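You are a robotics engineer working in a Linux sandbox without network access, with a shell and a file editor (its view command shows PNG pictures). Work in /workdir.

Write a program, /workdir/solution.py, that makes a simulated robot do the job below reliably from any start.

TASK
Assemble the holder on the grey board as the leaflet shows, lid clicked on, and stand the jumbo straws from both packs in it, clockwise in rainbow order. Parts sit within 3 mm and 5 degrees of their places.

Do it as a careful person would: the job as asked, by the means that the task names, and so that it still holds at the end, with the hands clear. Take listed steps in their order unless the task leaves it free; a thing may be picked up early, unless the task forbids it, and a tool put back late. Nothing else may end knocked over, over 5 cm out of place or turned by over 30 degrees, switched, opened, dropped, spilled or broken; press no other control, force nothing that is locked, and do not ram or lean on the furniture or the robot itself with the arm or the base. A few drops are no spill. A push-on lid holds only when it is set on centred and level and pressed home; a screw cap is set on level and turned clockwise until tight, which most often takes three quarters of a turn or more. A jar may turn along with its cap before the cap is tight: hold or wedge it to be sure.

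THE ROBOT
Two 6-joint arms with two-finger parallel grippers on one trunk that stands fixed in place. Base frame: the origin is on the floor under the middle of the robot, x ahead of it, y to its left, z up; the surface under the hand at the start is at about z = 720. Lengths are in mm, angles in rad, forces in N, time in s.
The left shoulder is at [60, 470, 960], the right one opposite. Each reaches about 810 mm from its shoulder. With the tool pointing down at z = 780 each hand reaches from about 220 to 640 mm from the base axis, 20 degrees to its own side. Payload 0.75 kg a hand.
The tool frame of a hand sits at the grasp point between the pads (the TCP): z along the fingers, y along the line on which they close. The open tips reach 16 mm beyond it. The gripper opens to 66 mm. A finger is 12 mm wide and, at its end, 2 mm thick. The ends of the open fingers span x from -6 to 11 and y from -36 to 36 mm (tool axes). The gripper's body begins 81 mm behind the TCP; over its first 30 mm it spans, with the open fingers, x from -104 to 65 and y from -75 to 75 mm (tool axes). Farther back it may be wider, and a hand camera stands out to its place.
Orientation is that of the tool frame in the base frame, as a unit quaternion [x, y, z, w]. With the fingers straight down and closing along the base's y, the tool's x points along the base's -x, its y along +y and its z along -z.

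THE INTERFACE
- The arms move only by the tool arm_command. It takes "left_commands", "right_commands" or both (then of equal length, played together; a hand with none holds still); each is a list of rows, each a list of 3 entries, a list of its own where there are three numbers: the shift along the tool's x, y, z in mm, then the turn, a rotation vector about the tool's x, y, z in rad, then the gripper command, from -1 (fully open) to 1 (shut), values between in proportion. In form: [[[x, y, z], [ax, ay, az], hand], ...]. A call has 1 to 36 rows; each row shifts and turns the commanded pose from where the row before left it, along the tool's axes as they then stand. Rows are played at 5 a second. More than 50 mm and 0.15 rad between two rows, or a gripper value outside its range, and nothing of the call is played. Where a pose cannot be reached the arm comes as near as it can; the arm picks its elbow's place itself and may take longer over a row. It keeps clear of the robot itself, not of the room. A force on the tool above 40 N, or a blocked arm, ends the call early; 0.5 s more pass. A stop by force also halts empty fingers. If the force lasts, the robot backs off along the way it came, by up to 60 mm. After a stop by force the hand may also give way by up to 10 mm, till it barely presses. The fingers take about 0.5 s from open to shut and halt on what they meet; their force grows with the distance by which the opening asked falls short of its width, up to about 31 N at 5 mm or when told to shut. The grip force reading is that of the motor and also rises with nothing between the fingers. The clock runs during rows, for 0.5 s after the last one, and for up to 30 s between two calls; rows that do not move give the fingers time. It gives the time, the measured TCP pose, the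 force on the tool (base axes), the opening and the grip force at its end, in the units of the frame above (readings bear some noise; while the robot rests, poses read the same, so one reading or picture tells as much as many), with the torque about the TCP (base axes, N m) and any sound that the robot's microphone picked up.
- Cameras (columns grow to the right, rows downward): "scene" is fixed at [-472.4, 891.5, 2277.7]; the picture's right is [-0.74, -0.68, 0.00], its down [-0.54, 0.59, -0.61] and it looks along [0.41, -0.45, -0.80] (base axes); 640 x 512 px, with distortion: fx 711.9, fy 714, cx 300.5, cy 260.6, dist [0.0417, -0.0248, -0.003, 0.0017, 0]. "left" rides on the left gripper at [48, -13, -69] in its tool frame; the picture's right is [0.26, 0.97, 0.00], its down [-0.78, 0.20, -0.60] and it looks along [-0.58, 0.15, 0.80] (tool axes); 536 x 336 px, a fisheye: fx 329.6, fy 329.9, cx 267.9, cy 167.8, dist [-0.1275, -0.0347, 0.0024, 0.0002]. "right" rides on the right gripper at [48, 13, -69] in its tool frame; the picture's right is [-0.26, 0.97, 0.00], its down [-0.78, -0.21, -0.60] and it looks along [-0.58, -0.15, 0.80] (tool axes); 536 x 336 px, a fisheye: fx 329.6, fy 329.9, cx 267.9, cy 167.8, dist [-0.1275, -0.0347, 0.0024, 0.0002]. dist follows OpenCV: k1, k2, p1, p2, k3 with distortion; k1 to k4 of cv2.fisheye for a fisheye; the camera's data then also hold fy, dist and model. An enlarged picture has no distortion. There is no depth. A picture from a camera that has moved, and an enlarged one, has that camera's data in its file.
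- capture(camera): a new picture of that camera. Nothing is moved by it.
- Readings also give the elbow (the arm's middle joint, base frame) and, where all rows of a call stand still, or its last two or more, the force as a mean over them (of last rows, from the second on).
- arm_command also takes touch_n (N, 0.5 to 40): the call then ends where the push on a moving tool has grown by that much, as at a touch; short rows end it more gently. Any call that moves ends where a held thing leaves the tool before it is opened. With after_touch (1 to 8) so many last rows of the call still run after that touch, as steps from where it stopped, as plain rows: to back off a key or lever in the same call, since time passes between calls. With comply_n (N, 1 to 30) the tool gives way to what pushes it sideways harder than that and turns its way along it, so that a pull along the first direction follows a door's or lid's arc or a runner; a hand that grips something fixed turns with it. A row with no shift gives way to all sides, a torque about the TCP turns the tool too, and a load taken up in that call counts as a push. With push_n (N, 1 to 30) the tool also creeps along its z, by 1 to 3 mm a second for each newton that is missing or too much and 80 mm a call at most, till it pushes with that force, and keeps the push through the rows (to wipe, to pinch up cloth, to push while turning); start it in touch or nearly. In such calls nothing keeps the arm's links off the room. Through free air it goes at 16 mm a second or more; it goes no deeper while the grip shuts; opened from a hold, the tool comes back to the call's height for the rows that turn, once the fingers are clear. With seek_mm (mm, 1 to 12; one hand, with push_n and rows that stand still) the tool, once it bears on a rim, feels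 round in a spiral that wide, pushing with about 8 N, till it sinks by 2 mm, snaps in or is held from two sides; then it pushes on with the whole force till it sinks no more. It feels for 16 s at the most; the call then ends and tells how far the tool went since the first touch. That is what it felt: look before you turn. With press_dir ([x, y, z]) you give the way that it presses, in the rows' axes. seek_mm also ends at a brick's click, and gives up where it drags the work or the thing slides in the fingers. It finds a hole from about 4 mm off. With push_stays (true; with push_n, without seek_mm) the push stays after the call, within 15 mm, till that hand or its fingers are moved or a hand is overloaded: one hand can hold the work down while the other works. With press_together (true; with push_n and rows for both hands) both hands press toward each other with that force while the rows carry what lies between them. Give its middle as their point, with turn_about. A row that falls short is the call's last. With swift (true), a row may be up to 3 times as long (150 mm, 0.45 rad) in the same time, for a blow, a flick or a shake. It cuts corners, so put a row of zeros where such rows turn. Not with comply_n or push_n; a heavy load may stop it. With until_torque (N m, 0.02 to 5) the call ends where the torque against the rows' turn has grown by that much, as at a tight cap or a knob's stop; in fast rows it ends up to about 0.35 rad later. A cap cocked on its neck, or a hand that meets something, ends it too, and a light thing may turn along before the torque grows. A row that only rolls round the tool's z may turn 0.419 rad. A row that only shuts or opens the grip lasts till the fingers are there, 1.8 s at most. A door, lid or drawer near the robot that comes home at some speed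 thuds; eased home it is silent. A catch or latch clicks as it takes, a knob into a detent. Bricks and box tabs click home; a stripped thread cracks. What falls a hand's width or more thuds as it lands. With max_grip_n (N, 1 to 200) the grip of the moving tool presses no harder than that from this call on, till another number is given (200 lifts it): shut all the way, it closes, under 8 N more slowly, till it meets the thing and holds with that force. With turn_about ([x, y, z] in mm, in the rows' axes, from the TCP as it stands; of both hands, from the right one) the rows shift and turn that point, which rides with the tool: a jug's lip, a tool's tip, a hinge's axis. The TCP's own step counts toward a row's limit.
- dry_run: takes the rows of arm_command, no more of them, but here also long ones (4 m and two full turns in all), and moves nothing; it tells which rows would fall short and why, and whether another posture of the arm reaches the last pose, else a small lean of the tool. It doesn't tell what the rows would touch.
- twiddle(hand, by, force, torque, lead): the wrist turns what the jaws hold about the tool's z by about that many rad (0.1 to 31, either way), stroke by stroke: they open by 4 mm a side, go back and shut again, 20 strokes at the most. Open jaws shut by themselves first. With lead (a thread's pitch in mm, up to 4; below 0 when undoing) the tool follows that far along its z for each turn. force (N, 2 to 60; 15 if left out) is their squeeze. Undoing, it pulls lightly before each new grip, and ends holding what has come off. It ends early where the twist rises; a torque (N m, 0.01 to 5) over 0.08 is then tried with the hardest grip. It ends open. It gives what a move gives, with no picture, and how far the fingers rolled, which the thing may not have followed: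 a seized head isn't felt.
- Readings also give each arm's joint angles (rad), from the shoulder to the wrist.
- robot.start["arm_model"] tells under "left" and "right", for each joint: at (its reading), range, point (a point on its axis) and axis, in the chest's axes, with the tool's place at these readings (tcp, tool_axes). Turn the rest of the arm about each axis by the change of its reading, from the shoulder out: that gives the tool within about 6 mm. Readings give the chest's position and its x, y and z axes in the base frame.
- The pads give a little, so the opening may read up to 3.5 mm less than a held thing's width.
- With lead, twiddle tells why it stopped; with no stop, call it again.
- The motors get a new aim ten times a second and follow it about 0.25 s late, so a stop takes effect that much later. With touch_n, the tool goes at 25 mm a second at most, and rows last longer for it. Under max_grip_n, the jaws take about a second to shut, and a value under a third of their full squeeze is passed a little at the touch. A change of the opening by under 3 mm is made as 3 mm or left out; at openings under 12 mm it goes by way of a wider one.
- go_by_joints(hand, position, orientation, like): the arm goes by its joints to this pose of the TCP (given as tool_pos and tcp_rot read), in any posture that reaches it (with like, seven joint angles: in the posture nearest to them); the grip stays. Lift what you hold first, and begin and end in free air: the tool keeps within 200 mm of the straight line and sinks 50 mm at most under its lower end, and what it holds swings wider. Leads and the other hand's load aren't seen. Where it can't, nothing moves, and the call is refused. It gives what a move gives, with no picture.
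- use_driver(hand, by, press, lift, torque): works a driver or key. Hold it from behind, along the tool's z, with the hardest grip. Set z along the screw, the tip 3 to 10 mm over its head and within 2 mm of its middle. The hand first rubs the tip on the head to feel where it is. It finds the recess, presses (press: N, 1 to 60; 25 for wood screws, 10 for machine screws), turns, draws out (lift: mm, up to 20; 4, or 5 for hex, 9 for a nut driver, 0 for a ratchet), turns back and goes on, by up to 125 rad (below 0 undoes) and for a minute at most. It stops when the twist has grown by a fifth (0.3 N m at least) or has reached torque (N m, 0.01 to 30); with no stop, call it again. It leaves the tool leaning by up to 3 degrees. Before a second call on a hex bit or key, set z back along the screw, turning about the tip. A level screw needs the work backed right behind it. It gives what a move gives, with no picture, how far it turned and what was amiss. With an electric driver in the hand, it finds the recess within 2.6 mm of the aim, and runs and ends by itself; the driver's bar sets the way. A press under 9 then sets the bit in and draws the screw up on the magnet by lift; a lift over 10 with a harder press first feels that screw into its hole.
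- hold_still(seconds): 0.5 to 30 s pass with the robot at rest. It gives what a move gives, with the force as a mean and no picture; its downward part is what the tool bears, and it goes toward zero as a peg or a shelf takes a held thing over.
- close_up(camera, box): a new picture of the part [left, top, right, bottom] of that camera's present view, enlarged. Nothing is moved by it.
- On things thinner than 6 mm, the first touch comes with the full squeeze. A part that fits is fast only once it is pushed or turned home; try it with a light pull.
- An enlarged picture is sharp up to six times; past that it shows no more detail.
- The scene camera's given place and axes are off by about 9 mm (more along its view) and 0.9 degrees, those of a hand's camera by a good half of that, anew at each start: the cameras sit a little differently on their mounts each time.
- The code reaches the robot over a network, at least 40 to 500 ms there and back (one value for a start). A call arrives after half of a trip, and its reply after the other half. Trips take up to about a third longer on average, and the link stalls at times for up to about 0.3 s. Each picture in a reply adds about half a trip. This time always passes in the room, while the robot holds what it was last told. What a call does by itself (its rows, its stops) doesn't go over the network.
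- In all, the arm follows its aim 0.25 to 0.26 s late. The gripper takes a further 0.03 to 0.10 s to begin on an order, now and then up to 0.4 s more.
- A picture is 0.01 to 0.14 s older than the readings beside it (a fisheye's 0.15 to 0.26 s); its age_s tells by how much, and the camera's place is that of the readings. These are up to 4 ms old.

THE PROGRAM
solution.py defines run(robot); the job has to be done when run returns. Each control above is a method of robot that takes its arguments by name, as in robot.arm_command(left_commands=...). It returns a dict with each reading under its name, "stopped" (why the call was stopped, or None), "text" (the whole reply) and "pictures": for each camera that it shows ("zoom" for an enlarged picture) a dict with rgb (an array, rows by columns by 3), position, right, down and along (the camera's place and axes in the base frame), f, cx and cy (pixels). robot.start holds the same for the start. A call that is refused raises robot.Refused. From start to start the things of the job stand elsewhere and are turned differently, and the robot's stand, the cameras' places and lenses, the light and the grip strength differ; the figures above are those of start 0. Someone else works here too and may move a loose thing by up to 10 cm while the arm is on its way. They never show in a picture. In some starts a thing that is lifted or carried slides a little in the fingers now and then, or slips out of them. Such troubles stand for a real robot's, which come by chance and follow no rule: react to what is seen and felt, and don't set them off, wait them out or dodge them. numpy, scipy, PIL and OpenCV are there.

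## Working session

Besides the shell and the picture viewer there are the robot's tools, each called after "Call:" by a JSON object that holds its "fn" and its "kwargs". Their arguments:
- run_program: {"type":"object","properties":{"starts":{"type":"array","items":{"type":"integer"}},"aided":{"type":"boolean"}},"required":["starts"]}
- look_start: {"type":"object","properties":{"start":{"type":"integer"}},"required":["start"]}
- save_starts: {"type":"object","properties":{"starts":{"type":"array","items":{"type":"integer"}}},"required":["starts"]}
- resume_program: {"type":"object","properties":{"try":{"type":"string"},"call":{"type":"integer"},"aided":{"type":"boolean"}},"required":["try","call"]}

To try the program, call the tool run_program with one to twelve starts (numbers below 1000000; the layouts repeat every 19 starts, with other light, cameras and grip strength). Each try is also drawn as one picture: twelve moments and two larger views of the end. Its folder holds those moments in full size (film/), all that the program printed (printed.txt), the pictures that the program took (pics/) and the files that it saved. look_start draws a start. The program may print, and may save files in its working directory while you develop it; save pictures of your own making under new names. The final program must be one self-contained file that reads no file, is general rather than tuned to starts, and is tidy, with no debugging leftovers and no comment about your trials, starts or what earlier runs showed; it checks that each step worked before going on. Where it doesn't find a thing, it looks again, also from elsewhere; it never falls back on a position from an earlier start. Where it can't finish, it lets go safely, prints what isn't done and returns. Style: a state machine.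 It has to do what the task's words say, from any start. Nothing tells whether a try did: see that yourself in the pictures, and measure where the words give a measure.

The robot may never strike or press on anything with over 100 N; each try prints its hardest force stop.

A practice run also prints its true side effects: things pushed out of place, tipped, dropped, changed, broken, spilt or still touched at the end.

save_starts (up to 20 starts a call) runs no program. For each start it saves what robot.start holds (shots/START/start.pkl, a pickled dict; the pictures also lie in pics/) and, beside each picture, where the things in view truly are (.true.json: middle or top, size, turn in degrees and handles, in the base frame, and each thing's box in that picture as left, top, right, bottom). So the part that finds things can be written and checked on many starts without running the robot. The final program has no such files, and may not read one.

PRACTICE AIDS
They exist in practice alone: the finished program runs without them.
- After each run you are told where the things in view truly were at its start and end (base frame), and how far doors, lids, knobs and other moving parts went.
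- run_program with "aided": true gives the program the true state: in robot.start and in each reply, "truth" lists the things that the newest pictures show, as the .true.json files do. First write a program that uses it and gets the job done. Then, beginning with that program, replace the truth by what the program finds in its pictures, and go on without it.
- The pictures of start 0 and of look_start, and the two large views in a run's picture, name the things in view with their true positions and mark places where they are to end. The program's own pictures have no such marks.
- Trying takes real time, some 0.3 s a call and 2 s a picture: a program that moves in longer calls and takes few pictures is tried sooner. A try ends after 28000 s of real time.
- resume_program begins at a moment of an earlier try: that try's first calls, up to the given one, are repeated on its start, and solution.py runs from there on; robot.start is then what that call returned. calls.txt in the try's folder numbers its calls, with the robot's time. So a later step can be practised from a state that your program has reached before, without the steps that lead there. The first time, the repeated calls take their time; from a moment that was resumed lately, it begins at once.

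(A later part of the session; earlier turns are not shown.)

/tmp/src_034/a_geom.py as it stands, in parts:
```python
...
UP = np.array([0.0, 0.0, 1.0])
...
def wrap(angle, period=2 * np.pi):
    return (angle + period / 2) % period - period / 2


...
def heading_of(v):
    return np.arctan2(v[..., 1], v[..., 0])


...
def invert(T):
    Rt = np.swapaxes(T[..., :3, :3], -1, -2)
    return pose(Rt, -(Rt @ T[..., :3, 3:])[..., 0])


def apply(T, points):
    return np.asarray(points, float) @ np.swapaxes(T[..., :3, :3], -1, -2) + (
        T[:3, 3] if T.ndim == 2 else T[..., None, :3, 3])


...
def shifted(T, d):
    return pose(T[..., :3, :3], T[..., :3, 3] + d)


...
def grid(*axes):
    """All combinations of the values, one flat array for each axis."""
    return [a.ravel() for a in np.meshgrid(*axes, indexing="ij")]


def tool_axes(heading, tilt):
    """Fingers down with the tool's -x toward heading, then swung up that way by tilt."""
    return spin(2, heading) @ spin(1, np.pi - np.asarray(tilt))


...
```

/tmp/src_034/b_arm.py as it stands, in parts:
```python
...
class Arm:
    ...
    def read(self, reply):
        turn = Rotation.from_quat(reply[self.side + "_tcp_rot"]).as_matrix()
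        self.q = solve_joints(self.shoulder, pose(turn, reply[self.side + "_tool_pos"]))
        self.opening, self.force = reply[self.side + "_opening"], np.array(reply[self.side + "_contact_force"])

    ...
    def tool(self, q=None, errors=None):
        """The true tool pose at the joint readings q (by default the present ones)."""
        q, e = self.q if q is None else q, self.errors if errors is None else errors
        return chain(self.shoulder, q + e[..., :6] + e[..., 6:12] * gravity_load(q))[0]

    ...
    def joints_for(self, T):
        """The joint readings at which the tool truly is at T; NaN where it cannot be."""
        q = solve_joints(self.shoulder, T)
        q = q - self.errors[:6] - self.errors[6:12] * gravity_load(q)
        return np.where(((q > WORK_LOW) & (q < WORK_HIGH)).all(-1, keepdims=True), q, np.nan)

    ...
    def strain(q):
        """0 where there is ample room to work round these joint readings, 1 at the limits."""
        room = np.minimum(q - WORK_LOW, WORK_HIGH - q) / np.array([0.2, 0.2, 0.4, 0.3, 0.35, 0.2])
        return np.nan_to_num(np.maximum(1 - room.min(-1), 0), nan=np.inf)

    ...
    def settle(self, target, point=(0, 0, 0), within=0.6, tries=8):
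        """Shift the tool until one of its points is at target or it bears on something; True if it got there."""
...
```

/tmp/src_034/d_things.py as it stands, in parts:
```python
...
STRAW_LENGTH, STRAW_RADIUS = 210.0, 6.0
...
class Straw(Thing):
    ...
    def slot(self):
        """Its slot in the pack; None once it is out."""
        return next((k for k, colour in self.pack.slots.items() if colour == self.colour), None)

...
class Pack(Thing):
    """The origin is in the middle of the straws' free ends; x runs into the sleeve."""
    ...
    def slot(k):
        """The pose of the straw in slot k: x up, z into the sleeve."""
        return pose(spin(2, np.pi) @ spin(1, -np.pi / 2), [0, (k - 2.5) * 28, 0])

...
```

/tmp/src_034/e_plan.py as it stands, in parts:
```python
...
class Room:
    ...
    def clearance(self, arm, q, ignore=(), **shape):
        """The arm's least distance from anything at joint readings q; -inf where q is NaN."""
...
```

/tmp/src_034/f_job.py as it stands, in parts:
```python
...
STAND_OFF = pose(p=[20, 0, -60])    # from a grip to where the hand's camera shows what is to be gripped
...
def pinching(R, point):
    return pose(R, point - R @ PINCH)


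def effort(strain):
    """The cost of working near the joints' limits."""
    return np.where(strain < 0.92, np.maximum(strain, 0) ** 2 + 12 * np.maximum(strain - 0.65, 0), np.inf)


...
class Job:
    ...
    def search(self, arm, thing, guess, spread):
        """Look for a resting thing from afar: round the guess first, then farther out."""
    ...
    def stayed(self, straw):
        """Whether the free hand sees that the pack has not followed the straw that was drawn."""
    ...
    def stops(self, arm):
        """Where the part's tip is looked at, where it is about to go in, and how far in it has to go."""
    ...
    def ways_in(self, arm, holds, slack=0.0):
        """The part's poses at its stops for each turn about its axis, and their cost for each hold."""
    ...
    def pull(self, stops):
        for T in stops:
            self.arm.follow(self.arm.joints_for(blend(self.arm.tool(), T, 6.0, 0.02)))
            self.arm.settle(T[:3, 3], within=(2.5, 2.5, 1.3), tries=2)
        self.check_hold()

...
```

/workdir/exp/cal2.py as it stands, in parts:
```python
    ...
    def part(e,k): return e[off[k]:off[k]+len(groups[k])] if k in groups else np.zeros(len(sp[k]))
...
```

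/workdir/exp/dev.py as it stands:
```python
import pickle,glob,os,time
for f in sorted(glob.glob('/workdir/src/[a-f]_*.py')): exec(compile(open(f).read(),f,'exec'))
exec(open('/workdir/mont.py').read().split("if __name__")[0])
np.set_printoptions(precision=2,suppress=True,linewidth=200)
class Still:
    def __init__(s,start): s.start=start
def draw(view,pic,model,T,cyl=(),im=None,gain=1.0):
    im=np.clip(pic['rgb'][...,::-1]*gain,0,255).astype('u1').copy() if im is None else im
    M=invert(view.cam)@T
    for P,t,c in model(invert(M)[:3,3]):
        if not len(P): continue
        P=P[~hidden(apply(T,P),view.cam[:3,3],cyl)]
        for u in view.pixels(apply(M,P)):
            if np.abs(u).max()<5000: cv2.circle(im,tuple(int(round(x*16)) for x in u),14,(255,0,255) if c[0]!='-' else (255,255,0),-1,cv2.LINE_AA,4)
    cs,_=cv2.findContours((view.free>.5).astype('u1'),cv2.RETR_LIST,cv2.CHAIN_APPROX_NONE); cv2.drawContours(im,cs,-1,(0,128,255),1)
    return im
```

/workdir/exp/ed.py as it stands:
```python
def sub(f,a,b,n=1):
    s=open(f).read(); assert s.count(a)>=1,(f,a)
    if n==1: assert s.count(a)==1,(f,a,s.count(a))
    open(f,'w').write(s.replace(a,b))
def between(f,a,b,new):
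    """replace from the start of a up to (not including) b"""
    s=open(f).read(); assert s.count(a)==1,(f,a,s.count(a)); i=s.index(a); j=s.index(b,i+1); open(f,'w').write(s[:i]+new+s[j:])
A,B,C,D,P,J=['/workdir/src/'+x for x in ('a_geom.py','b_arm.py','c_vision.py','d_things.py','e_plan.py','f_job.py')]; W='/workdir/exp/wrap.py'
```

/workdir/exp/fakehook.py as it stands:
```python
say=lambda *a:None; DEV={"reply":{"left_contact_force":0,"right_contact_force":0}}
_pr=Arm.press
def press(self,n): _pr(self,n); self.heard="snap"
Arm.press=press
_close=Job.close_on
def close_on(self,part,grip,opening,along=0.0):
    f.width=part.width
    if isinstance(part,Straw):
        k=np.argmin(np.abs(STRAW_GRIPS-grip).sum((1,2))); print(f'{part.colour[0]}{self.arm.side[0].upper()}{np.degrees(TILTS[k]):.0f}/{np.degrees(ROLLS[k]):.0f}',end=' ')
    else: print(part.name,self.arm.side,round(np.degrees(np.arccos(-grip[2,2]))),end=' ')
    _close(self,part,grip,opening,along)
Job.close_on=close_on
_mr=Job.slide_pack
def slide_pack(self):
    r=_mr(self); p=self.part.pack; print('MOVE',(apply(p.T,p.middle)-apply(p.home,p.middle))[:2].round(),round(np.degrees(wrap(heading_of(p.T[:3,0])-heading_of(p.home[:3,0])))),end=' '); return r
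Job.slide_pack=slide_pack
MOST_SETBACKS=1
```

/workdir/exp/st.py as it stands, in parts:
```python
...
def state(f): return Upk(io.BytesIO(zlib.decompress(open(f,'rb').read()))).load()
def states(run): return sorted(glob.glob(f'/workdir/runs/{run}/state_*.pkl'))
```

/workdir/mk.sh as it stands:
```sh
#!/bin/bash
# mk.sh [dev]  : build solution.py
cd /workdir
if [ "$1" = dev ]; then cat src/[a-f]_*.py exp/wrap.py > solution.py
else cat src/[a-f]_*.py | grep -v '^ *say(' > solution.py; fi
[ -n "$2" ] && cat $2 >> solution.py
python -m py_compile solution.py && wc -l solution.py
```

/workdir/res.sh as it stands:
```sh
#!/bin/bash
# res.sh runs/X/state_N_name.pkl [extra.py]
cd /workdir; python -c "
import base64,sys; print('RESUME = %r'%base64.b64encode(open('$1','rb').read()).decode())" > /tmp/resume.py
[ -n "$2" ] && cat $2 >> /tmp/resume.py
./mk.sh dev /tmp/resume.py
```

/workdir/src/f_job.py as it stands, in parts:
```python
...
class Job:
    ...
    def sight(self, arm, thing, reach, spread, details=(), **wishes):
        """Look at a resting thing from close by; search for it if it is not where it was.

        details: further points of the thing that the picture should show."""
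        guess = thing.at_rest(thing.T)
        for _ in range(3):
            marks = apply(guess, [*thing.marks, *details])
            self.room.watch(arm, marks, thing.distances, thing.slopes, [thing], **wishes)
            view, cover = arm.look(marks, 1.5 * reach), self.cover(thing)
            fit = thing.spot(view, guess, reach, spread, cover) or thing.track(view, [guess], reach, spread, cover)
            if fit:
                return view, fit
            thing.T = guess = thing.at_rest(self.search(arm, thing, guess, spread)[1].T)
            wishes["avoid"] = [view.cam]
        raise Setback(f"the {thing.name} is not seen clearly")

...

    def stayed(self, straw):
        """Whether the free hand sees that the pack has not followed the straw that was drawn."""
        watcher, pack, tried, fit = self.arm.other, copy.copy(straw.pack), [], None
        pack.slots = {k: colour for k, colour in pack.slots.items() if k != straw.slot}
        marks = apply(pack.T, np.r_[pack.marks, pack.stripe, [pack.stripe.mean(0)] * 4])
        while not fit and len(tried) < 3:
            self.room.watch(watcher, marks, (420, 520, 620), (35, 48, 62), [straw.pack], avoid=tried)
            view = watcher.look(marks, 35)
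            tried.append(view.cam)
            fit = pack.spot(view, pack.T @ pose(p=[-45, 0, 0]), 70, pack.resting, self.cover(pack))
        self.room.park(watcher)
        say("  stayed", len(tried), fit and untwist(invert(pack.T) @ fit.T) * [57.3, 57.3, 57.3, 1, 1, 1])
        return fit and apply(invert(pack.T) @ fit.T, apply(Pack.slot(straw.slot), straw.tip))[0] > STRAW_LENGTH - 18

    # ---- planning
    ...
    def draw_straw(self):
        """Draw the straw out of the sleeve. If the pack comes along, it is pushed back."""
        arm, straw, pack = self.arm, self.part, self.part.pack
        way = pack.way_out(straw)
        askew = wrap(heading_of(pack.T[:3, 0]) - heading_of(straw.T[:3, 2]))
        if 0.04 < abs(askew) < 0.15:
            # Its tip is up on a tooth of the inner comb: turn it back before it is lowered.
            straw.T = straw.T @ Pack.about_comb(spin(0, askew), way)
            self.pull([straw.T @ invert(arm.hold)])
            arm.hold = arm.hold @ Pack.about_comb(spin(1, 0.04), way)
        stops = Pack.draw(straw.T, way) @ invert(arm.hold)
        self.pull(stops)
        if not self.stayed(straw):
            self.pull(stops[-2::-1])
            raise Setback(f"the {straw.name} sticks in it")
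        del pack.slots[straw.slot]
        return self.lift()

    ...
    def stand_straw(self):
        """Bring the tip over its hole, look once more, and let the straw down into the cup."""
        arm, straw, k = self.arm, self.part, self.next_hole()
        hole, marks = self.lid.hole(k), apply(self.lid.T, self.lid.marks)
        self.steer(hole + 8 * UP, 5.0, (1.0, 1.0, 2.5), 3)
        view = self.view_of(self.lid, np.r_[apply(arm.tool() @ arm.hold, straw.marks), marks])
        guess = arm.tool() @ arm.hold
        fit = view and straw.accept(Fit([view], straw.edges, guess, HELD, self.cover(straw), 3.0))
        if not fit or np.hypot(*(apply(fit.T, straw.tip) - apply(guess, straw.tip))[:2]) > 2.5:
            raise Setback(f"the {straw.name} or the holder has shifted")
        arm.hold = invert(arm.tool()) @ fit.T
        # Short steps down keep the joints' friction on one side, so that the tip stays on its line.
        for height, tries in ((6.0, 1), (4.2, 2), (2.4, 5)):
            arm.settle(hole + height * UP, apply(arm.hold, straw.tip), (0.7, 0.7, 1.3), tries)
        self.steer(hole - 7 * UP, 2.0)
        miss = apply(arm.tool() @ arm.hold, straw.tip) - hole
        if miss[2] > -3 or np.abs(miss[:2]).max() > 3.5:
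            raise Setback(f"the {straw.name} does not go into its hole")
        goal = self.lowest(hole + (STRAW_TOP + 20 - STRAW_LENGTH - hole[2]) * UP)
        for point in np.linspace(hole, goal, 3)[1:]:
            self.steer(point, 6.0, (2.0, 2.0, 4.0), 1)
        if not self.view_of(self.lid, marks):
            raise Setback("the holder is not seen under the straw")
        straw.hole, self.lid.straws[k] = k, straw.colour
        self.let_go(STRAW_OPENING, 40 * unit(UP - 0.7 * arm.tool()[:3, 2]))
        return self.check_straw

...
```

```bash
cd /workdir && python - <<'EOF'
import sys; sys.path.insert(0,'exp')
from ed import *
sub(J,'''    def stayed(self, straw):
        """Whether the free hand sees that the pack has not followed the straw that was drawn."""''',
'''    def followed(self, straw):
        """How far the pack has come along with a drawn straw, as the free hand sees it; inf if it is not seen."""''')
sub(J,'''        return fit and apply(invert(pack.T) @ fit.T, apply(Pack.slot(straw.slot), straw.tip))[0] > STRAW_LENGTH - 18
''','''        mouth = apply(Pack.slot(straw.slot), Pack.mouth * UP)
        return (mouth - apply(invert(pack.T) @ fit.T, mouth))[0] if fit else np.inf
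''')
sub(J,'''"""Draw the straw out of the sleeve. If the pack comes along, it is pushed back."""''',
'''"""Draw the straw until its tip is clear of the sleeve. If the pack keeps coming along, it is pushed back."""''')
sub(J,'''        if not self.stayed(straw):
            self.pull(stops[-2::-1])
''','''        short = self.followed(straw)
        if 4 < short < 30:
            farther = shifted(stops[-1], -short * (stops[-1] @ arm.hold)[:3, 2])
            if self.room.clearance(arm, arm.joints_for(farther), ["table", pack]) > 3:
                self.pull([farther])
                short = self.followed(straw) - short
        if short > 7:
            self.pull(stops[-2::-1])
''')
EOF
grep -n stayed exp/*.py src/*.py | cut -c1-140; ./res.sh runs/035_start109/state_0453_draw_straw.pkl
```

```text
exp/x_draw2.py:15:    self.stayed(straw); show('out')
exp/x_draw2.py:19:    self.stayed(straw)
exp/x_draw2.py:21:    self.stayed(straw)
exp/x_w2.py:19:    Job.stayed = lambda s, x: True
src/f_job.py:163:        say("  stayed", len(tried), fit and untwist(invert(pack.T) @ fit.T) * [57.3, 57.3, 57.3, 1, 1, 1])
1996 solution.py
```

Call:
{"fn": "resume_program", "kwargs": {"try": "035_start109", "call": 453}}

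```text
start 109: the program ran to its end; ended at 2034 s after 451 calls; force stops 0; side effects: none; picture: runs/038_start109/film.png
truly, at the start (base frame, mm): straw holder middle [412.0, -51.0, 778.0], turned -89.0 degrees; drain insert middle [414.0, -186.0, 770.0], turned -89.0 degrees; jumbo straw middle [360.0, 322.0, 737.0], turned 92.0 degrees; jumbo straw middle [388.0, 322.0, 737.0], turned 92.0 degrees; jumbo straw middle [416.0, 323.0, 737.0], turned 92.0 degrees; jumbo straw middle [444.0, 324.0, 737.0], turned 92.0 degrees; jumbo straw middle [472.0, 325.0, 737.0], turned 92.0 degrees; jumbo straw middle [500.0, 326.0, 737.0], turned 92.0 degrees; jumbo straw middle [452.0, -420.0, 737.0], turned -84.0 degrees; jumbo straw middle [480.0, -417.0, 737.0], turned -84.0 degrees; jumbo straw middle [507.0, -414.0, 737.0], turned -84.0 degrees; jumbo straw middle [535.0, -411.0, 737.0], turned -84.0 degrees; jumbo straw middle [563.0, -409.0, 737.0], turned -84.0 degrees; jumbo straw middle [591.0, -406.0, 737.0], turned -84.0 degrees; holder lid middle [411.0, 86.0, 746.0], turned -89.0 degrees; parts board middle [412.0, -51.0, 723.0], turned -89.0 degrees
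truly, at the end (base frame, mm): straw holder middle [413.0, -50.0, 778.0], turned -89.0 degrees; jumbo straw middle [396.0, -81.0, 844.0], turned -19.0 degrees; jumbo straw middle [431.0, -18.0, 844.0], turned -9.0 degrees; jumbo straw middle [449.0, -51.0, 844.0], turned -9.0 degrees; jumbo straw middle [377.0, -51.0, 844.0], turned -98.0 degrees; jumbo straw middle [432.0, -80.0, 844.0], turned -9.0 degrees; jumbo straw middle [394.0, -19.0, 844.0], turned -98.0 degrees; jumbo straw middle [382.0, -33.0, 844.0], turned 12.0 degrees; jumbo straw middle [443.0, -69.0, 844.0], turned 91.0 degrees; jumbo straw middle [412.0, -14.0, 844.0], turned 71.0 degrees; jumbo straw middle [382.0, -70.0, 844.0], turned 11.0 degrees; jumbo straw middle [444.0, -33.0, 844.0], turned 1.0 degrees; jumbo straw middle [414.0, -87.0, 844.0], turned 13.0 degrees; holder lid middle [413.0, -50.0, 844.0], turned -89.0 degrees; straw pack middle [417.0, 353.0, 735.0], turned -98.0 degrees; straw pack middle [483.0, -439.0, 735.0], turned -65.0 degrees
Done.
calls 904 pictures 66 time 869
```

```bash
cd /workdir && grep "stayed" runs/038_start109/log.txt | head -4; n=$(grep -n "missed the lid" runs/035_start111/log.txt | head -1 | cut -d: -f1); sed -n "$((n-9)),$((n+14))p" runs/035_start111/log.txt | cut -c1-170; for s in 101 103 106 107 110 111; do echo "--- $s"; grep -B9 "does not go into" runs/035_start$s/log.txt | grep -v "^--" | grep "settle\|fit/\|SETB" | cut -c1-130; done | head -90
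```

```text
[462]   stayed 1 [-0.2 -0.2  0.5  0.6  1.2  2.2]
[518]   stayed 1 [ 0.3 -0.  -0.6 -2.   1.4  0.2]
[571]   stayed 1 [ 0.1 -0.2  0.5  1.   2.4  2.2]
[624]   stayed 1 [ 0.3 -0.1 -0.5 -0.6  0.3 -1.5]
[156]   v40 right track cup: BAD share 0.59 n 107 at [299.8 -66.3 830.7] off [ 0.  -0.   0.   0.1 -0.2 -0.3] 0.0s
[159]   v41 right cup: BAD share 0.24 n 46 at [290.4   4.6 829.4] off [  0.1   0.    0.  -61.3  36.3  -1.6]
[162]   v42 right cup: ok share 0.70 n 92 at [300.6 -65.6 832.4] off [  -0.     0.1   -0.   -98.9 -124.9    1.4]
[165]   v43 right cup: ok share 0.81 n 158 at [299.2 -66.  830.8] off [ 0.1 -0.3  0.  -0.5 -1.3 -0.2]
[169]   v44 right lid: ok share 0.93 n 270 at [299.7  70.6 747.8] off [ 0.1  0.1 -0.4 -0.3  1.5 -0.8]
[172]   v45 right track lid: ok share 0.98 n 277 at [299.7  71.2 747.8] off [ 0.  -0.1 -0.  -0.6 -0.1 -0.8] 0.0s
[174]   settle True in 0: [-0.3  1.  -1. ] -> [-0.3  1.  -1. ]
[175]   settle True in 0: [-1.4 -0.7  0.1] -> [-1.4 -0.7  0.1]
[177]   settle True in 1: [0.4 1.9 0.7] -> [-0.4 -0.5  0.7]
[178]   SETBACK the fingers have missed the lid
[178] == recover lid t=388
[182] == choose lid t=391
[182] == pick_part lid t=391
[185]   v46 right cup: ok share 0.77 n 131 at [299.6 -66.2 831.4] off [-0.1  0.   0.   0.4  0.2  0.4]
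[188]   v47 right lid: no sweep hit
[188]   v47 right track lid: BAD share 0.13 n 39 at [302.8  76.  747.4] off [ 0.1 -0.  -0.7 -4.8  3.1 -1.2] 0.0s
[191]   v48 right lid: ok share 1.00 n 300 at [284.9  45.4 747.2] off [  0.   -0.   -0.4  25.8 -14.8  -1.4]
[195]   v49 right lid: ok share 1.00 n 291 at [283.6  44.1 747.6] off [ 0.4 -0.2 -0.3  1.3 -1.4 -1. ]
[198]   v50 right track lid: ok share 0.97 n 286 at [284.4  43.7 747.7] off [ 0.3  0.   0.1  0.3  0.9 -0.9] 0.0s
[202]   settle False in 2: [-0.3  1.8  1.7] -> [-0.7  0.7  2.4]
[204]   settle True in 1: [ 1.1 -0.8 -3.5] -> [ 1.  -0.6  0.5]
[205]   settle True in 0: [ 0.8 -0.   0.5] -> [ 0.8 -0.   0.5]
[207] == carry lid t=437
[209] == align lid t=444
--- 101
[594]   settle False in 0: [ 0.2  0.2 -1.7] -> [ 0.2  0.2 -1.7]
[598]   settle True in 3: [2.7 0.1 2.6] -> [ 0.4 -0.2 -1.3]
[600]   fit/stand_straw v[108] share 1.00 n 62 off [-0.  -0.  -0.  -0.4  0.  -0. ]
[601]   settle False in 1: [-0.4  1.3 -4. ] -> [-0.1  1.9 -1.8]
[603]   settle True in 2: [-0.1  1.9 -3.6] -> [ 0.4  0.1 -0.3]
[607]   settle True in 4: [ 0.4  0.1 -2.1] -> [0.2 0.3 0.6]
[608]   settle False in 0: [ 0.4  4.9 -5.8] -> [ 0.4  4.9 -5.8]
[608]   SETBACK the green straw of the left pack does not go into its hole
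[848]   settle False in 0: [-1.   0.3  1. ] -> [-1.   0.3  1. ]
[849]   settle True in 0: [-0.   0.4  1.6] -> [-0.   0.4  1.6]
[851]   fit/stand_straw v[145] share 0.86 n 89 off [ 0.   0.5  0.   0.2 -0.1  0. ]
[852]   settle False in 1: [ 0.2 -1.4 -0.1] -> [0.1 0.9 0.3]
[854]   settle False in 2: [ 0.1  0.9 -1.5] -> [ 0.9 -0.4  0.6]
[859]   settle False in 5: [ 0.9 -0.4 -1.2] -> [ 1.3 -1.3  0.7]
[860]   settle False in 0: [-0.1  4.3 -6.4] -> [-0.1  4.3 -6.4]
[860]   SETBACK the purple straw of the left pack does not go into its hole
--- 103
[720]   settle False in 0: [ 2.8 -0.7  0.9] -> [ 2.8 -0.7  0.9]
[722]   settle True in 1: [-1.  -0.5  1.1] -> [-0.8 -0.2  1.2]
[724]   fit/stand_straw v[129] share 0.96 n 119 off [-0.1 -0.1  0.   0.4 -0.3  0. ]
[724]   settle True in 0: [-0.4  0.3 -1.1] -> [-0.4  0.3 -1.1]
[726]   settle False in 2: [-0.4  0.3 -2.9] -> [ 0.7 -1.8 -0.4]
[731]   settle False in 5: [ 0.7 -1.8 -2.2] -> [1.4 1.3 1.5]
[732]   settle False in 0: [ 2.8 -2.5 -7.1] -> [ 2.8 -2.5 -7.1]
[732]   SETBACK the blue straw of the right pack does not go into its hole
--- 106
[794]   settle False in 0: [ 0.7  1.7 -1.8] -> [ 0.7  1.7 -1.8]
[796]   settle True in 1: [-0.6 -1.8  0.7] -> [0.8 0.3 2.1]
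[798]   fit/stand_straw v[139] share 0.92 n 115 off [ 0.1 -0.2 -0.   0.7  0.3 -0. ]
[799]   settle False in 1: [ 0.4  1.9 -0.2] -> [0.3 1.2 1.2]
[800]   settle True in 1: [ 0.3  1.2 -0.6] -> [-0.   0.  -0.6]
[801]   settle True in 1: [-0.   0.  -2.4] -> [ 0.3 -0.2 -1.1]
[802]   settle False in 0: [-1.6  1.9 -4.6] -> [-1.6  1.9 -4.6]
[802]   SETBACK the purple straw of the left pack does not go into its hole
--- 107
[751]   settle False in 0: [1.2 0.7 3.2] -> [1.2 0.7 3.2]
[752]   settle True in 0: [-0.8  0.3 -2.5] -> [-0.8  0.3 -2.5]
[754]   fit/stand_straw v[129] share 0.94 n 117 off [-0.1  0.   0.  -0.1 -0.1  0. ]
[755]   settle False in 1: [-1.3  0.3 -4.5] -> [-1.1  1.8 -0.3]
[757]   settle False in 2: [-1.1  1.8 -2.1] -> [-0.6 -2.3 -1.8]
[762]   settle False in 5: [-0.6 -2.3 -3.6] -> [-0.1 -2.6 -0.9]
[763]   settle False in 0: [-2.3 -2.  -6.4] -> [-2.3 -2.  -6.4]
[763]   SETBACK the blue straw of the right pack does not go into its hole
--- 110
[920]   settle True in 0: [0.9 1.  0.4] -> [0.9 1.  0.4]
[924]   settle False in 3: [-2.4 -0.4  1.2] -> [-2.4 -0.6 -3.9]
[926]   fit/stand_straw v[149] share 0.98 n 48 off [-0.1 -0.3  0.   0.3 -0.6  0. ]
[927]   settle False in 1: [-3.5 -0.6 -6.3] -> [-0.4  1.9  4.6]
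[929]   settle False in 2: [-0.4  1.9  2.8] -> [ 1.6 -1.1 -0.3]
[934]   settle False in 5: [ 1.6 -1.1 -2.1] -> [-2.3  0.3 -3.2]
[935]   settle False in 0: [-2.5 -0.6 -6.7] -> [-2.5 -0.6 -6.7]
[935]   SETBACK the purple straw of the right pack does not go into its hole
--- 111
[406]   settle True in 0: [-0.7  0.   0.7] -> [-0.7  0.   0.7]
[407]   settle True in 0: [0.4 0.6 2.5] -> [0.4 0.6 2.5]
[409]   fit/stand_straw v[79] share 0.89 n 110 off [-0.1  0.3  0.  -0.6  0.7  0.1]
[410]   settle True in 1: [-0.8  0.4  0.4] -> [ 0.2 -0.4  0.3]
[411]   settle True in 1: [ 0.2 -0.4 -1.5] -> [-0.4 -0.5 -0.5]
[416]   settle False in 5: [-0.4 -0.5 -2.3] -> [ 2.5 -0.1  2.3]
[417]   settle False in 0: [ 1.1  3.9 -7.1] -> [ 1.1  3.9 -7.1]
[417]   SETBACK the orange straw of the left pack does not go into its hole
[770]   settle False in 0: [-1.   1.6 -1.2] -> [-1.   1.6 -1.2]
[772]   settle True in 1: [1.6 0.4 2.1] -> [0.6 0.8 0.8]
[774]   fit/stand_straw v[136] share 0.94 n 64 off [ 0.2  0.7 -0.  -0.4  1.4 -0. ]
[775]   settle True in 1: [-1.5 -0.9 -1.9] -> [-0.3 -0.  -0.9]
[776]   settle True in 1: [-0.3 -0.  -2.7] -> [ 0.7 -0.1 -0.3]
[777]   settle True in 1: [ 0.7 -0.1 -2.1] -> [-0.3  0.2 -0. ]
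[778]   settle False in 0: [-0.9  2.4 -6.7] -> [-0.9  2.4 -6.7]
[778]   SETBACK the blue straw of the left pack does not go into its hole
```

```bash
cd /workdir && python - <<'EOF'
import glob,re,numpy as np
rows=[]
for f in sorted(glob.glob('runs/03[158]*/log.txt')):
    L=open(f).read().split('\n')
    for i,l in enumerate(L):
        if 'fit/stand_straw' in l and 'settle' in L[i+3] and 'settle' in L[i+4]:
            g=lambda s:np.array(re.findall(r'-> \[(.*?)\]',s)[0].split(),float)
            n=int(re.search(r'in (\d+)',L[i+3]).group(1))
            rows.append([*g(L[i+3]),n,'does not go into' in L[i+5],*g(L[i+4])])
r=np.array(rows); d=np.hypot(r[:,0],r[:,1]); print(len(r),r[:,4].sum())
for a,b in ((0,.4),(.4,.7),(.7,1),(1,1.3),(1.3,1.7),(1.7,2.2),(2.2,9)):
    k=(d>=a)&(d<b); print(a,b,k.sum(),int(r[k,4].sum()))
print('tries',[(n,int((r[:,3]==n).sum()),int(r[r[:,3]==n,4].sum())) for n in range(6)])
print(r[r[:,4]>0].round(1))
EOF
```

```text
297 17.0
0 0.4 74 4
0.4 0.7 107 4
0.7 1 50 1
1 1.3 17 2
1.3 1.7 20 0
1.7 2.2 19 2
2.2 9 10 4
tries [(0, 34, 0), (1, 65, 4), (2, 32, 0), (3, 31, 2), (4, 28, 2), (5, 107, 9)]
[[-0.5 -0.6 -0.8  3.   1.   0.8  2.2  5.3]
 [ 0.2 -0.3 -0.3  1.   1.  -0.8 -2.7 -6.5]
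 [-0.1 -0.4  0.3  1.   1.   1.8  3.1 -6.5]
 [ 0.4 -0.   0.3  3.   1.  -0.2  4.5 -7.6]
 [ 2.1 -1.5  0.6  5.   1.  -2.1 -2.9 -6.8]
 [ 0.5 -0.2 -0.6  4.   1.  -1.3 -2.1 -7.2]
 [-0.2 -1.2 -3.7  5.   1.   0.8  1.6  4. ]
 [-0.2  0.5 -0.9  5.   1.   2.8 -0.1  4.8]
 [-0.5 -1.  -2.   5.   1.   2.4  0.5  5.7]
 [ 0.2  0.3  0.6  4.   1.   0.4  4.9 -5.8]
 [ 1.3 -1.3  0.7  5.   1.  -0.1  4.3 -6.4]
 [ 1.4  1.3  1.5  5.   1.   2.8 -2.5 -7.1]
 [ 0.3 -0.2 -1.1  1.   1.  -1.6  1.9 -4.6]
 [-0.1 -2.6 -0.9  5.   1.  -2.3 -2.  -6.4]
 [-2.3  0.3 -3.2  5.   1.  -2.5 -0.6 -6.7]
 [ 2.5 -0.1  2.3  5.   1.   1.1  3.9 -7.1]
 [-0.3  0.2 -0.   1.   1.  -0.9  2.4 -6.7]]
```

```bash
cd /workdir && python - <<'EOF'
import sys; sys.path.insert(0,'exp')
from ed import *
sub(J,'''        for height, tries in ((6.0, 1), (4.2, 2), (2.4, 5)):
            arm.settle(hole + height * UP, apply(arm.hold, straw.tip), (0.7, 0.7, 1.3), tries)
''','''        for _ in range(3):
            for height, tries in ((6.0, 1), (4.2, 2), (2.4, 5)):
                arm.settle(hole + height * UP, apply(arm.hold, straw.tip), (0.7, 0.7, 1.3), tries)
            if np.hypot(*(apply(arm.tool() @ arm.hold, straw.tip) - hole)[:2]) < 1.7:
                break
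''')
EOF
./mk.sh dev; cat exp/fake.py | head -120
```

```text
1998 solution.py
"""A kinematic stand-in with perfect vision, to test planning: fake.py start [start...]"""
import pickle,sys,glob,time,os,traceback
exec(open('/workdir/exp/lay.py').read().split("if __name__")[0])
for f in sorted(glob.glob('/workdir/src/[a-f]_*.py')): exec(compile(open(f).read(),f,'exec'))
np.set_printoptions(precision=1,suppress=True,linewidth=200)
SOFTNESS*=0; SAG*=0; DRAG*=0; DRAG_PER_LOAD*=0
VERB=os.environ.get('V')
class Fake:
    class Refused(Exception): pass
    def __init__(s,st):
        s.start=pickle.load(open(f'/workdir/shots/{st}/start.pkl','rb')); s.r=dict(s.start); s.n=0; s.pics=0; s.rows=0
        s.T={a:pose(Rotation.from_quat(s.r[a+'_tcp_rot']).as_matrix(),s.r[a+'_tool_pos']) for a in ('left','right')}
        s.mount={a:invert(s.T[a])@camera_pose(s.start['pictures'][a]) for a in s.T}
    def rep(s):
        s.n+=1
        for a,T in s.T.items(): s.r[a+'_tcp_rot']=Rotation.from_matrix(T[:3,:3]).as_quat(); s.r[a+'_tool_pos']=T[:3,3].copy(); s.r[a+'_mean force']=[0,0,0]
        return dict(s.r)
    def arm_command(s,**k):
        for a in s.T:
            for d,w,g in k.get(a+'_commands',[]):
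                assert np.linalg.norm(d)<=50 and np.linalg.norm(w)<=.15 and -1<=g<=1
                s.T[a]=s.T[a]@twist(np.r_[w,d]); s.rows+=1
                s.r[a+'_opening']=(1-g)*33 if g<1 else s.width-1
        return s.rep()
    def go_by_joints(s,hand,position,orientation,**k): s.T[hand]=pose(Rotation.from_quat(orientation).as_matrix(),position); return s.rep()
    def hold_still(s,seconds): return s.rep()
    def close_up(s,camera,box):
        r=s.rep(); s.pics+=1; C=s.T[camera]@s.mount[camera]
        r['pictures']={'zoom':dict(rgb=np.zeros((16,16,3),'u1'),f=20.,cx=8,cy=8,position=C[:3,3],right=C[:3,0],down=C[:3,1],along=C[:3,2])}; return r
def truth(st):
    T=things(st); cup=cup_of(T); W={}
    W['cup']=upright(cup[0],cup[1],831,-1.57); W['lid']=upright(cup[0],cup[1]+137,Lid().height,-1.57); W['insert']=upright(cup[0],cup[1]-135,734,-1.57)
    lf=LEAF.get(st,cup[:2]+[100,-5]); W['leaflet']=upright(lf[0],lf[1],720,0)
    for sg,n in ((1,'left pack'),(-1,'right pack')):
        S=sorted([t for t in T if t['name']=='jumbo straw' and sg*(t['centre'][1]-cup[1])>0],key=lambda t:t['centre'][0])
        a=np.radians(S[0]['yaw']); c=np.mean([t['centre'] for t in S],0)-105*level(a); W[n]=upright(*c,a)
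    return W
LEAF={}
if os.path.exists('/workdir/exp/leaf.py'): exec(open('/workdir/exp/leaf.py').read())
class F: pass
def mkfit(T): f=F(); f.T=T; f.weight=np.diag([1e6]*3+[50]*3); f.share=1; f.count=100; f.doubt=lambda p:0; return f
def spot(self,view,guess,reach,spread,cyl=()):
    job=view.arm.robot.job
    if job.part is not None or self.name not in W: return mkfit(guess)
    return mkfit(W[self.name]) if np.linalg.norm((W[self.name]-guess)[:2,3])<reach else None
Thing.spot=spot
Pack.spot=lambda self,view,guess,reach,*a: mkfit(self.T) if reach==70 else spot(self,view,guess,reach,*a)
Thing.track=lambda self,view,guesses,*a: mkfit(guesses[len(guesses)//2])
def name_colours(self,view,T): self.slots=dict(enumerate('blue orange green red purple yellow'.split() if 'left' in self.name else 'green red blue yellow purple orange'.split()))
Pack.name_colours=name_colours
Fit=lambda views,model,guess,*a,**k: mkfit(guess)
sweep=lambda view,model,starts,*a,**k:(starts[2 if len(starts) in (25,5) else len(starts)//2],1.0 if len(starts)!=28 else 0)
_si=Setback.__init__
def si(self,*a): _si(self,*a); print('   SETBACK',f.job.part and f.job.part.name,*a)
Setback.__init__=si
if os.path.exists('/workdir/exp/fakehook.py'): exec(open('/workdir/exp/fakehook.py').read())
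for st in map(int,sys.argv[1:]):
    W=truth(st); f=Fake(st); t=time.time(); f.job=Job(f)
    try: f.job.run()
    except Exception: print(traceback.format_exc()[-900:])
    print(st,f.n,'calls',f.pics,'pics',f.rows,'rows',round(time.time()-t),'s',flush=True)
```

```bash
cd /workdir && cat exp/st.py; for s in 105 108; do sed -n '/== pick_part insert/,/== pick_part lid/p' runs/035_start$s/log.txt | cut -c1-170; grep "insert \[" runs/035_start$s/log.txt; done
```

```text
exec(open('/workdir/exp/dev.py').read())
import io,zlib,re,sys
class Upk(pickle.Unpickler):
    def persistent_load(s,i):
        return None if i=='robot' else globals()[i[6:]] if i.startswith('class') else np.zeros((*map(int,i.split()[1:]),3),'u1')
def state(f): return Upk(io.BytesIO(zlib.decompress(open(f,'rb').read()))).load()
def states(run): return sorted(glob.glob(f'/workdir/runs/{run}/state_*.pkl'))
[111] == pick_part insert t=292
[115]   v34 left cup: ok share 0.85 n 166 at [292.7  87.6 832.5] off [-0.6 -0.2  0.  -0.1 -0.4  1.5]
[119]   v35 left insert: ok share 1.00 n 347 at [293.6 -48.7 735.5] off [-0.3 -0.  -1.4  0.7 -2.6  1.5]
[122]   v36 left track insert: ok share 1.00 n 331 at [293.7 -48.6 735.4] off [-0.2 -0.   0.  -0.2  0.   1.4] 0.0s
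[124]   settle True in 0: [-0.1 -1.   0.1] -> [-0.1 -1.   0.1]
[127]   settle False in 2: [ 0.2 -4.   3.9] -> [ 1.6 -0.4  2.8]
[131]   settle False in 3: [-1.3  0.1 -2.9] -> [ 1.1  2.1 -2.7]
[133]   settle True in 2: [ 1.1  2.1 -2.7] -> [-0.4 -1.1  1.8]
[135] == carry insert t=334
[137] == align insert t=342
[140]   v37 right track cup: ok share 0.76 n 115 at [293.3  87.3 831.8] off [ 0.1 -0.   0.   0.3  0.6  0.8] 0.0s
[140]   v37 right track insert: ok share 0.97 n 346 at [266.3 128.6 870. ] off [ 0.   0.7  5.4 -1.1 -1.5 -3.2] 0.2s
[144]   v38 right track cup: ok share 0.93 n 168 at [292.3  87.6 830.9] off [ 0.   0.1  0.  -0.3 -1.  -0.1] 0.0s
[144]   v38 right track insert: ok share 0.95 n 338 at [266.5 128.9 871.1] off [ 0.   0.5  5.3 -1.2 -1.3 -2.9] 0.2s
[144]   fit/fuse v[37, 38] share 0.95 n 674 off [ 0.   0.   0.   0.1 -0.  -0. ] doubt 0.03
[144]   hold [ 2.6 -0.7 82.1] r[  38.3 -175.2    0.4] open 14.8
[144] == straighten insert t=365
[145]   settle True in 0: [ 0.1  0.1 -0.4] -> [ 0.1  0.1 -0.4]
[145] == set_insert insert t=367
[146]   settle True in 0: [ 0.   0.2 -1.2] -> [ 0.   0.2 -1.2]
[147]   settle True in 0: [ 0.8 -1.1  0.1] -> [ 0.8 -1.1  0.1]
[148]   settle True in 0: [ 0.8  0.  -0.7] -> [ 0.8  0.  -0.7]
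[150]   settle True in 1: [ 1.2 -1.3 -0.5] -> [-0.5 -0.   0.6]
[151]   settle True in 0: [-0.3 -0.6 -0.2] -> [-0.3 -0.6 -0.2]
[154] == check_insert insert t=389
[159]   v39 left track cup: ok share 0.70 n 126 at [293.6  87.6 832.3] off [-0.3 -0.1  0.  -0.4  0.3  1.3] 0.0s
[159]   v39 left track insert: ok share 0.88 n 304 at [294.3  88.3 740.3] off [-0.2  0.  -1.1 -0.3  0.7  1.3] 0.0s
[159]   insert off [-0.8  1.2 -0.1] 0.21671290677511193
[159] == choose insert t=401
[159] == pick_part lid t=401
[111] insert [296.2 -47.9 734. ] r[  0.    0.  -88.3] 
[109] == pick_part insert t=253
[112]   v34 right cup: ok share 0.82 n 160 at [511.4  68.7 831.8] off [-0.2 -0.  -0.   0.2 -0.1  0.8]
[115]   v35 right insert: ok share 0.96 n 340 at [507.4 -66.2 733.8] off [ 0.   0.1  0.  -0.1 -0.  -0.2]
[118]   v36 right track insert: ok share 0.99 n 245 at [507.6 -66.1 733.9] off [ 0.1  0.1 -0.1 -0.1  0.2 -0.1] 0.0s
[121]   settle True in 1: [ 0.3  0.2 -1.7] -> [-0.4  0.2 -0.4]
[123]   settle True in 1: [ 1.6 -0.3 -0.5] -> [ 0.3 -1.   0.6]
[125]   settle True in 1: [-1.5  1.  -1.4] -> [-0.5 -0.2  0.6]
[127] == carry insert t=281
[129] == align insert t=287
[132]   v37 left track cup: ok share 0.91 n 129 at [511.7  69.4 831.3] off [ 0.   0.1 -0.  -0.6  0.4  0.3] 0.0s
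[132]   v37 left track insert: ok share 0.89 n 317 at [480.   34.2 871.5] off [ 0.   0.1  0.2 -0.3 -0.8  0.2] 0.4s
[135]   v38 left track cup: ok share 0.85 n 145 at [512.3  69.5 831.6] off [ 0.3  0.1  0.  -0.1  0.6  0.6] 0.0s
[135]   v38 left track insert: ok share 0.88 n 315 at [480.7  34.2 873.6] off [ 0.  -0.2  0.3 -0.4 -0.3 -0. ] 0.2s
[135]   fit/fuse v[37, 38] share 0.88 n 626 off [-0. -0. -0. -0. -0.  0.] doubt 0.03
[135]   hold [45.8  0.4 61.5] r[169.   -0.1 -61.5] open 14.7
[135] == straighten insert t=305
[136]   settle True in 0: [-0.1  0.2 -0.9] -> [-0.1  0.2 -0.9]
[136] == set_insert insert t=307
[138]   settle True in 1: [-1.4  0.1 -0.3] -> [-0.3  0.3 -0.6]
[141]   settle False in 2: [1.8 0.8 3.7] -> [-0.4  2.5  4.6]
[144]   settle False in 2: [ 0.3 -1.7  2. ] -> [-1.8 -0.3 -2.7]
[145]   settle True in 0: [0.6 1.1 3.5] -> [0.6 1.1 3.5]
[146]   settle True in 0: [-0.1  0.4 -1.6] -> [-0.1  0.4 -1.6]
[149] == check_insert insert t=330
[153]   v39 right track cup: ok share 0.67 n 120 at [510.8  68.7 831.2] off [-0.1  0.2 -0.   0.6 -0.9  0.2] 0.0s
[153]   v39 right track insert: ok share 0.94 n 327 at [512.1  68.9 739.1] off [-0.1  0.2 -0.1 -0.   0.2  0.1] 0.0s
[153]   insert off [ 0.3  1.3 -0.1] 0.21039834163650564
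[153] == choose insert t=341
[153] == pick_part lid t=341
[109] insert [507.4 -66.3 734. ] r[ -0.   -0.  -91.4] 
```

```bash
cd /workdir && cat exp/fakehook.py | head -50; grep -n "axis=" src/f_job.py; python - <<'EOF'
exec(open('/workdir/exp/st.py').read())
for run in sorted(glob.glob('/workdir/runs/026*')+glob.glob('/workdir/runs/03[15]*')):
    out=[]
    for f in states(os.path.basename(run)):
        if f.endswith('align.pkl'):
            job,_,n=state(f)
            if isinstance(job.part,Straw): break
            poses,costs=job.ways_in(job.arm,job.arm.hold[None],slack=0.1)
            out.append((job.part.name,job.arm.side[0],int(np.degrees(wrap(heading_of(job.goal[:3,0])-job.part.yaw)).round()),costs[0].round(2).tolist()))
    if any(o[2] for o in out): print(run[-12:],int(run.split('start')[1])%19,[o for o in out if o[2]])
EOF
```

```text
say=lambda *a:None; DEV={"reply":{"left_contact_force":0,"right_contact_force":0}}
_pr=Arm.press
def press(self,n): _pr(self,n); self.heard="snap"
Arm.press=press
_close=Job.close_on
def close_on(self,part,grip,opening,along=0.0):
    f.width=part.width
    if isinstance(part,Straw):
        k=np.argmin(np.abs(STRAW_GRIPS-grip).sum((1,2))); print(f'{part.colour[0]}{self.arm.side[0].upper()}{np.degrees(TILTS[k]):.0f}/{np.degrees(ROLLS[k]):.0f}',end=' ')
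    else: print(part.name,self.arm.side,round(np.degrees(np.arccos(-grip[2,2]))),end=' ')
    _close(self,part,grip,opening,along)
Job.close_on=close_on
_mr=Job.slide_pack
def slide_pack(self):
    r=_mr(self); p=self.part.pack; print('MOVE',(apply(p.T,p.middle)-apply(p.home,p.middle))[:2].round(),round(np.degrees(wrap(heading_of(p.T[:3,0])-heading_of(p.home[:3,0])))),end=' '); return r
Job.slide_pack=slide_pack
MOST_SETBACKS=1
106:            np.linalg.norm((q - near) * JOINT_COST, axis=1))
312:    def steer(self, goal, pace, within=1.0, tries=0, axis=None):
560:        self.steer(apply(self.goal, part.tip), 5.0, axis=self.goal[:3, 2])
/026_start32 13 [('insert', 'r', -30, [inf, 1.31, 0.87, inf, inf, inf, inf])]
/031_start51 13 [('insert', 'r', -30, [inf, 1.33, 0.86, inf, inf, inf, inf])]
035_start108 13 [('insert', 'r', -30, [inf, 1.37, 0.9, inf, inf, inf, inf])]
```

```bash
cd /workdir && python - <<'EOF'
exec(open('/workdir/exp/st.py').read())
job,_,n=state([f for f in states('035_start108') if 'pick_part' in f][0])
part=job.part
heading, tilt = grid(np.arange(24) * np.pi / 12, np.radians(np.arange(0, 46, 5)))
grips = pinching(tool_axes(heading, tilt), part.handle * UP)
for arm in job.arms:
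    q = arm.joints_for(np.array([part.T @ grips, part.T @ grips @ STAND_OFF, shifted(part.T, 50 * UP) @ grips]))
    clearance = job.room.clearance(arm, q, [part, "table", arm.other], opening=part.width + 24).min(0)
    cost = 2 * tilt + 0.1 * np.abs(q[0, :, 5]) + np.maximum(25 - clearance, 0) / 50
    cost = np.where(clearance > 3, cost + effort(arm.strain(q).max(0)), np.inf)
    k=np.isfinite(cost)
    if not k.any(): print(arm.side,'none'); continue
    w=job.ways_in(arm, invert(grips[k]))[1]+cost[k][:,None]
    for t in range(7):
        b=w[:,t].argmin(); print(arm.side,(t-3)*30,w[b,t].round(2),np.degrees(heading[k][b]).round(),np.degrees(tilt[k][b]).round(),cost[k][b].round(2))
EOF
```

```text
left -90 6.29 75.0 45.0 4.93
left -60 2.71 45.0 35.0 1.68
left -30 2.38 45.0 35.0 1.68
left 0 2.61 45.0 35.0 1.68
left 30 2.45 45.0 35.0 1.68
left 60 2.59 45.0 35.0 1.68
left 90 3.37 30.0 40.0 1.88
right -90 6.86 210.0 40.0 4.8
right -60 2.75 195.0 40.0 1.56
right -30 2.46 165.0 40.0 1.54
right 0 2.5 165.0 45.0 1.75
right 30 2.49 105.0 40.0 1.57
right 60 2.74 90.0 40.0 1.54
right 90 3.28 75.0 45.0 1.74
```

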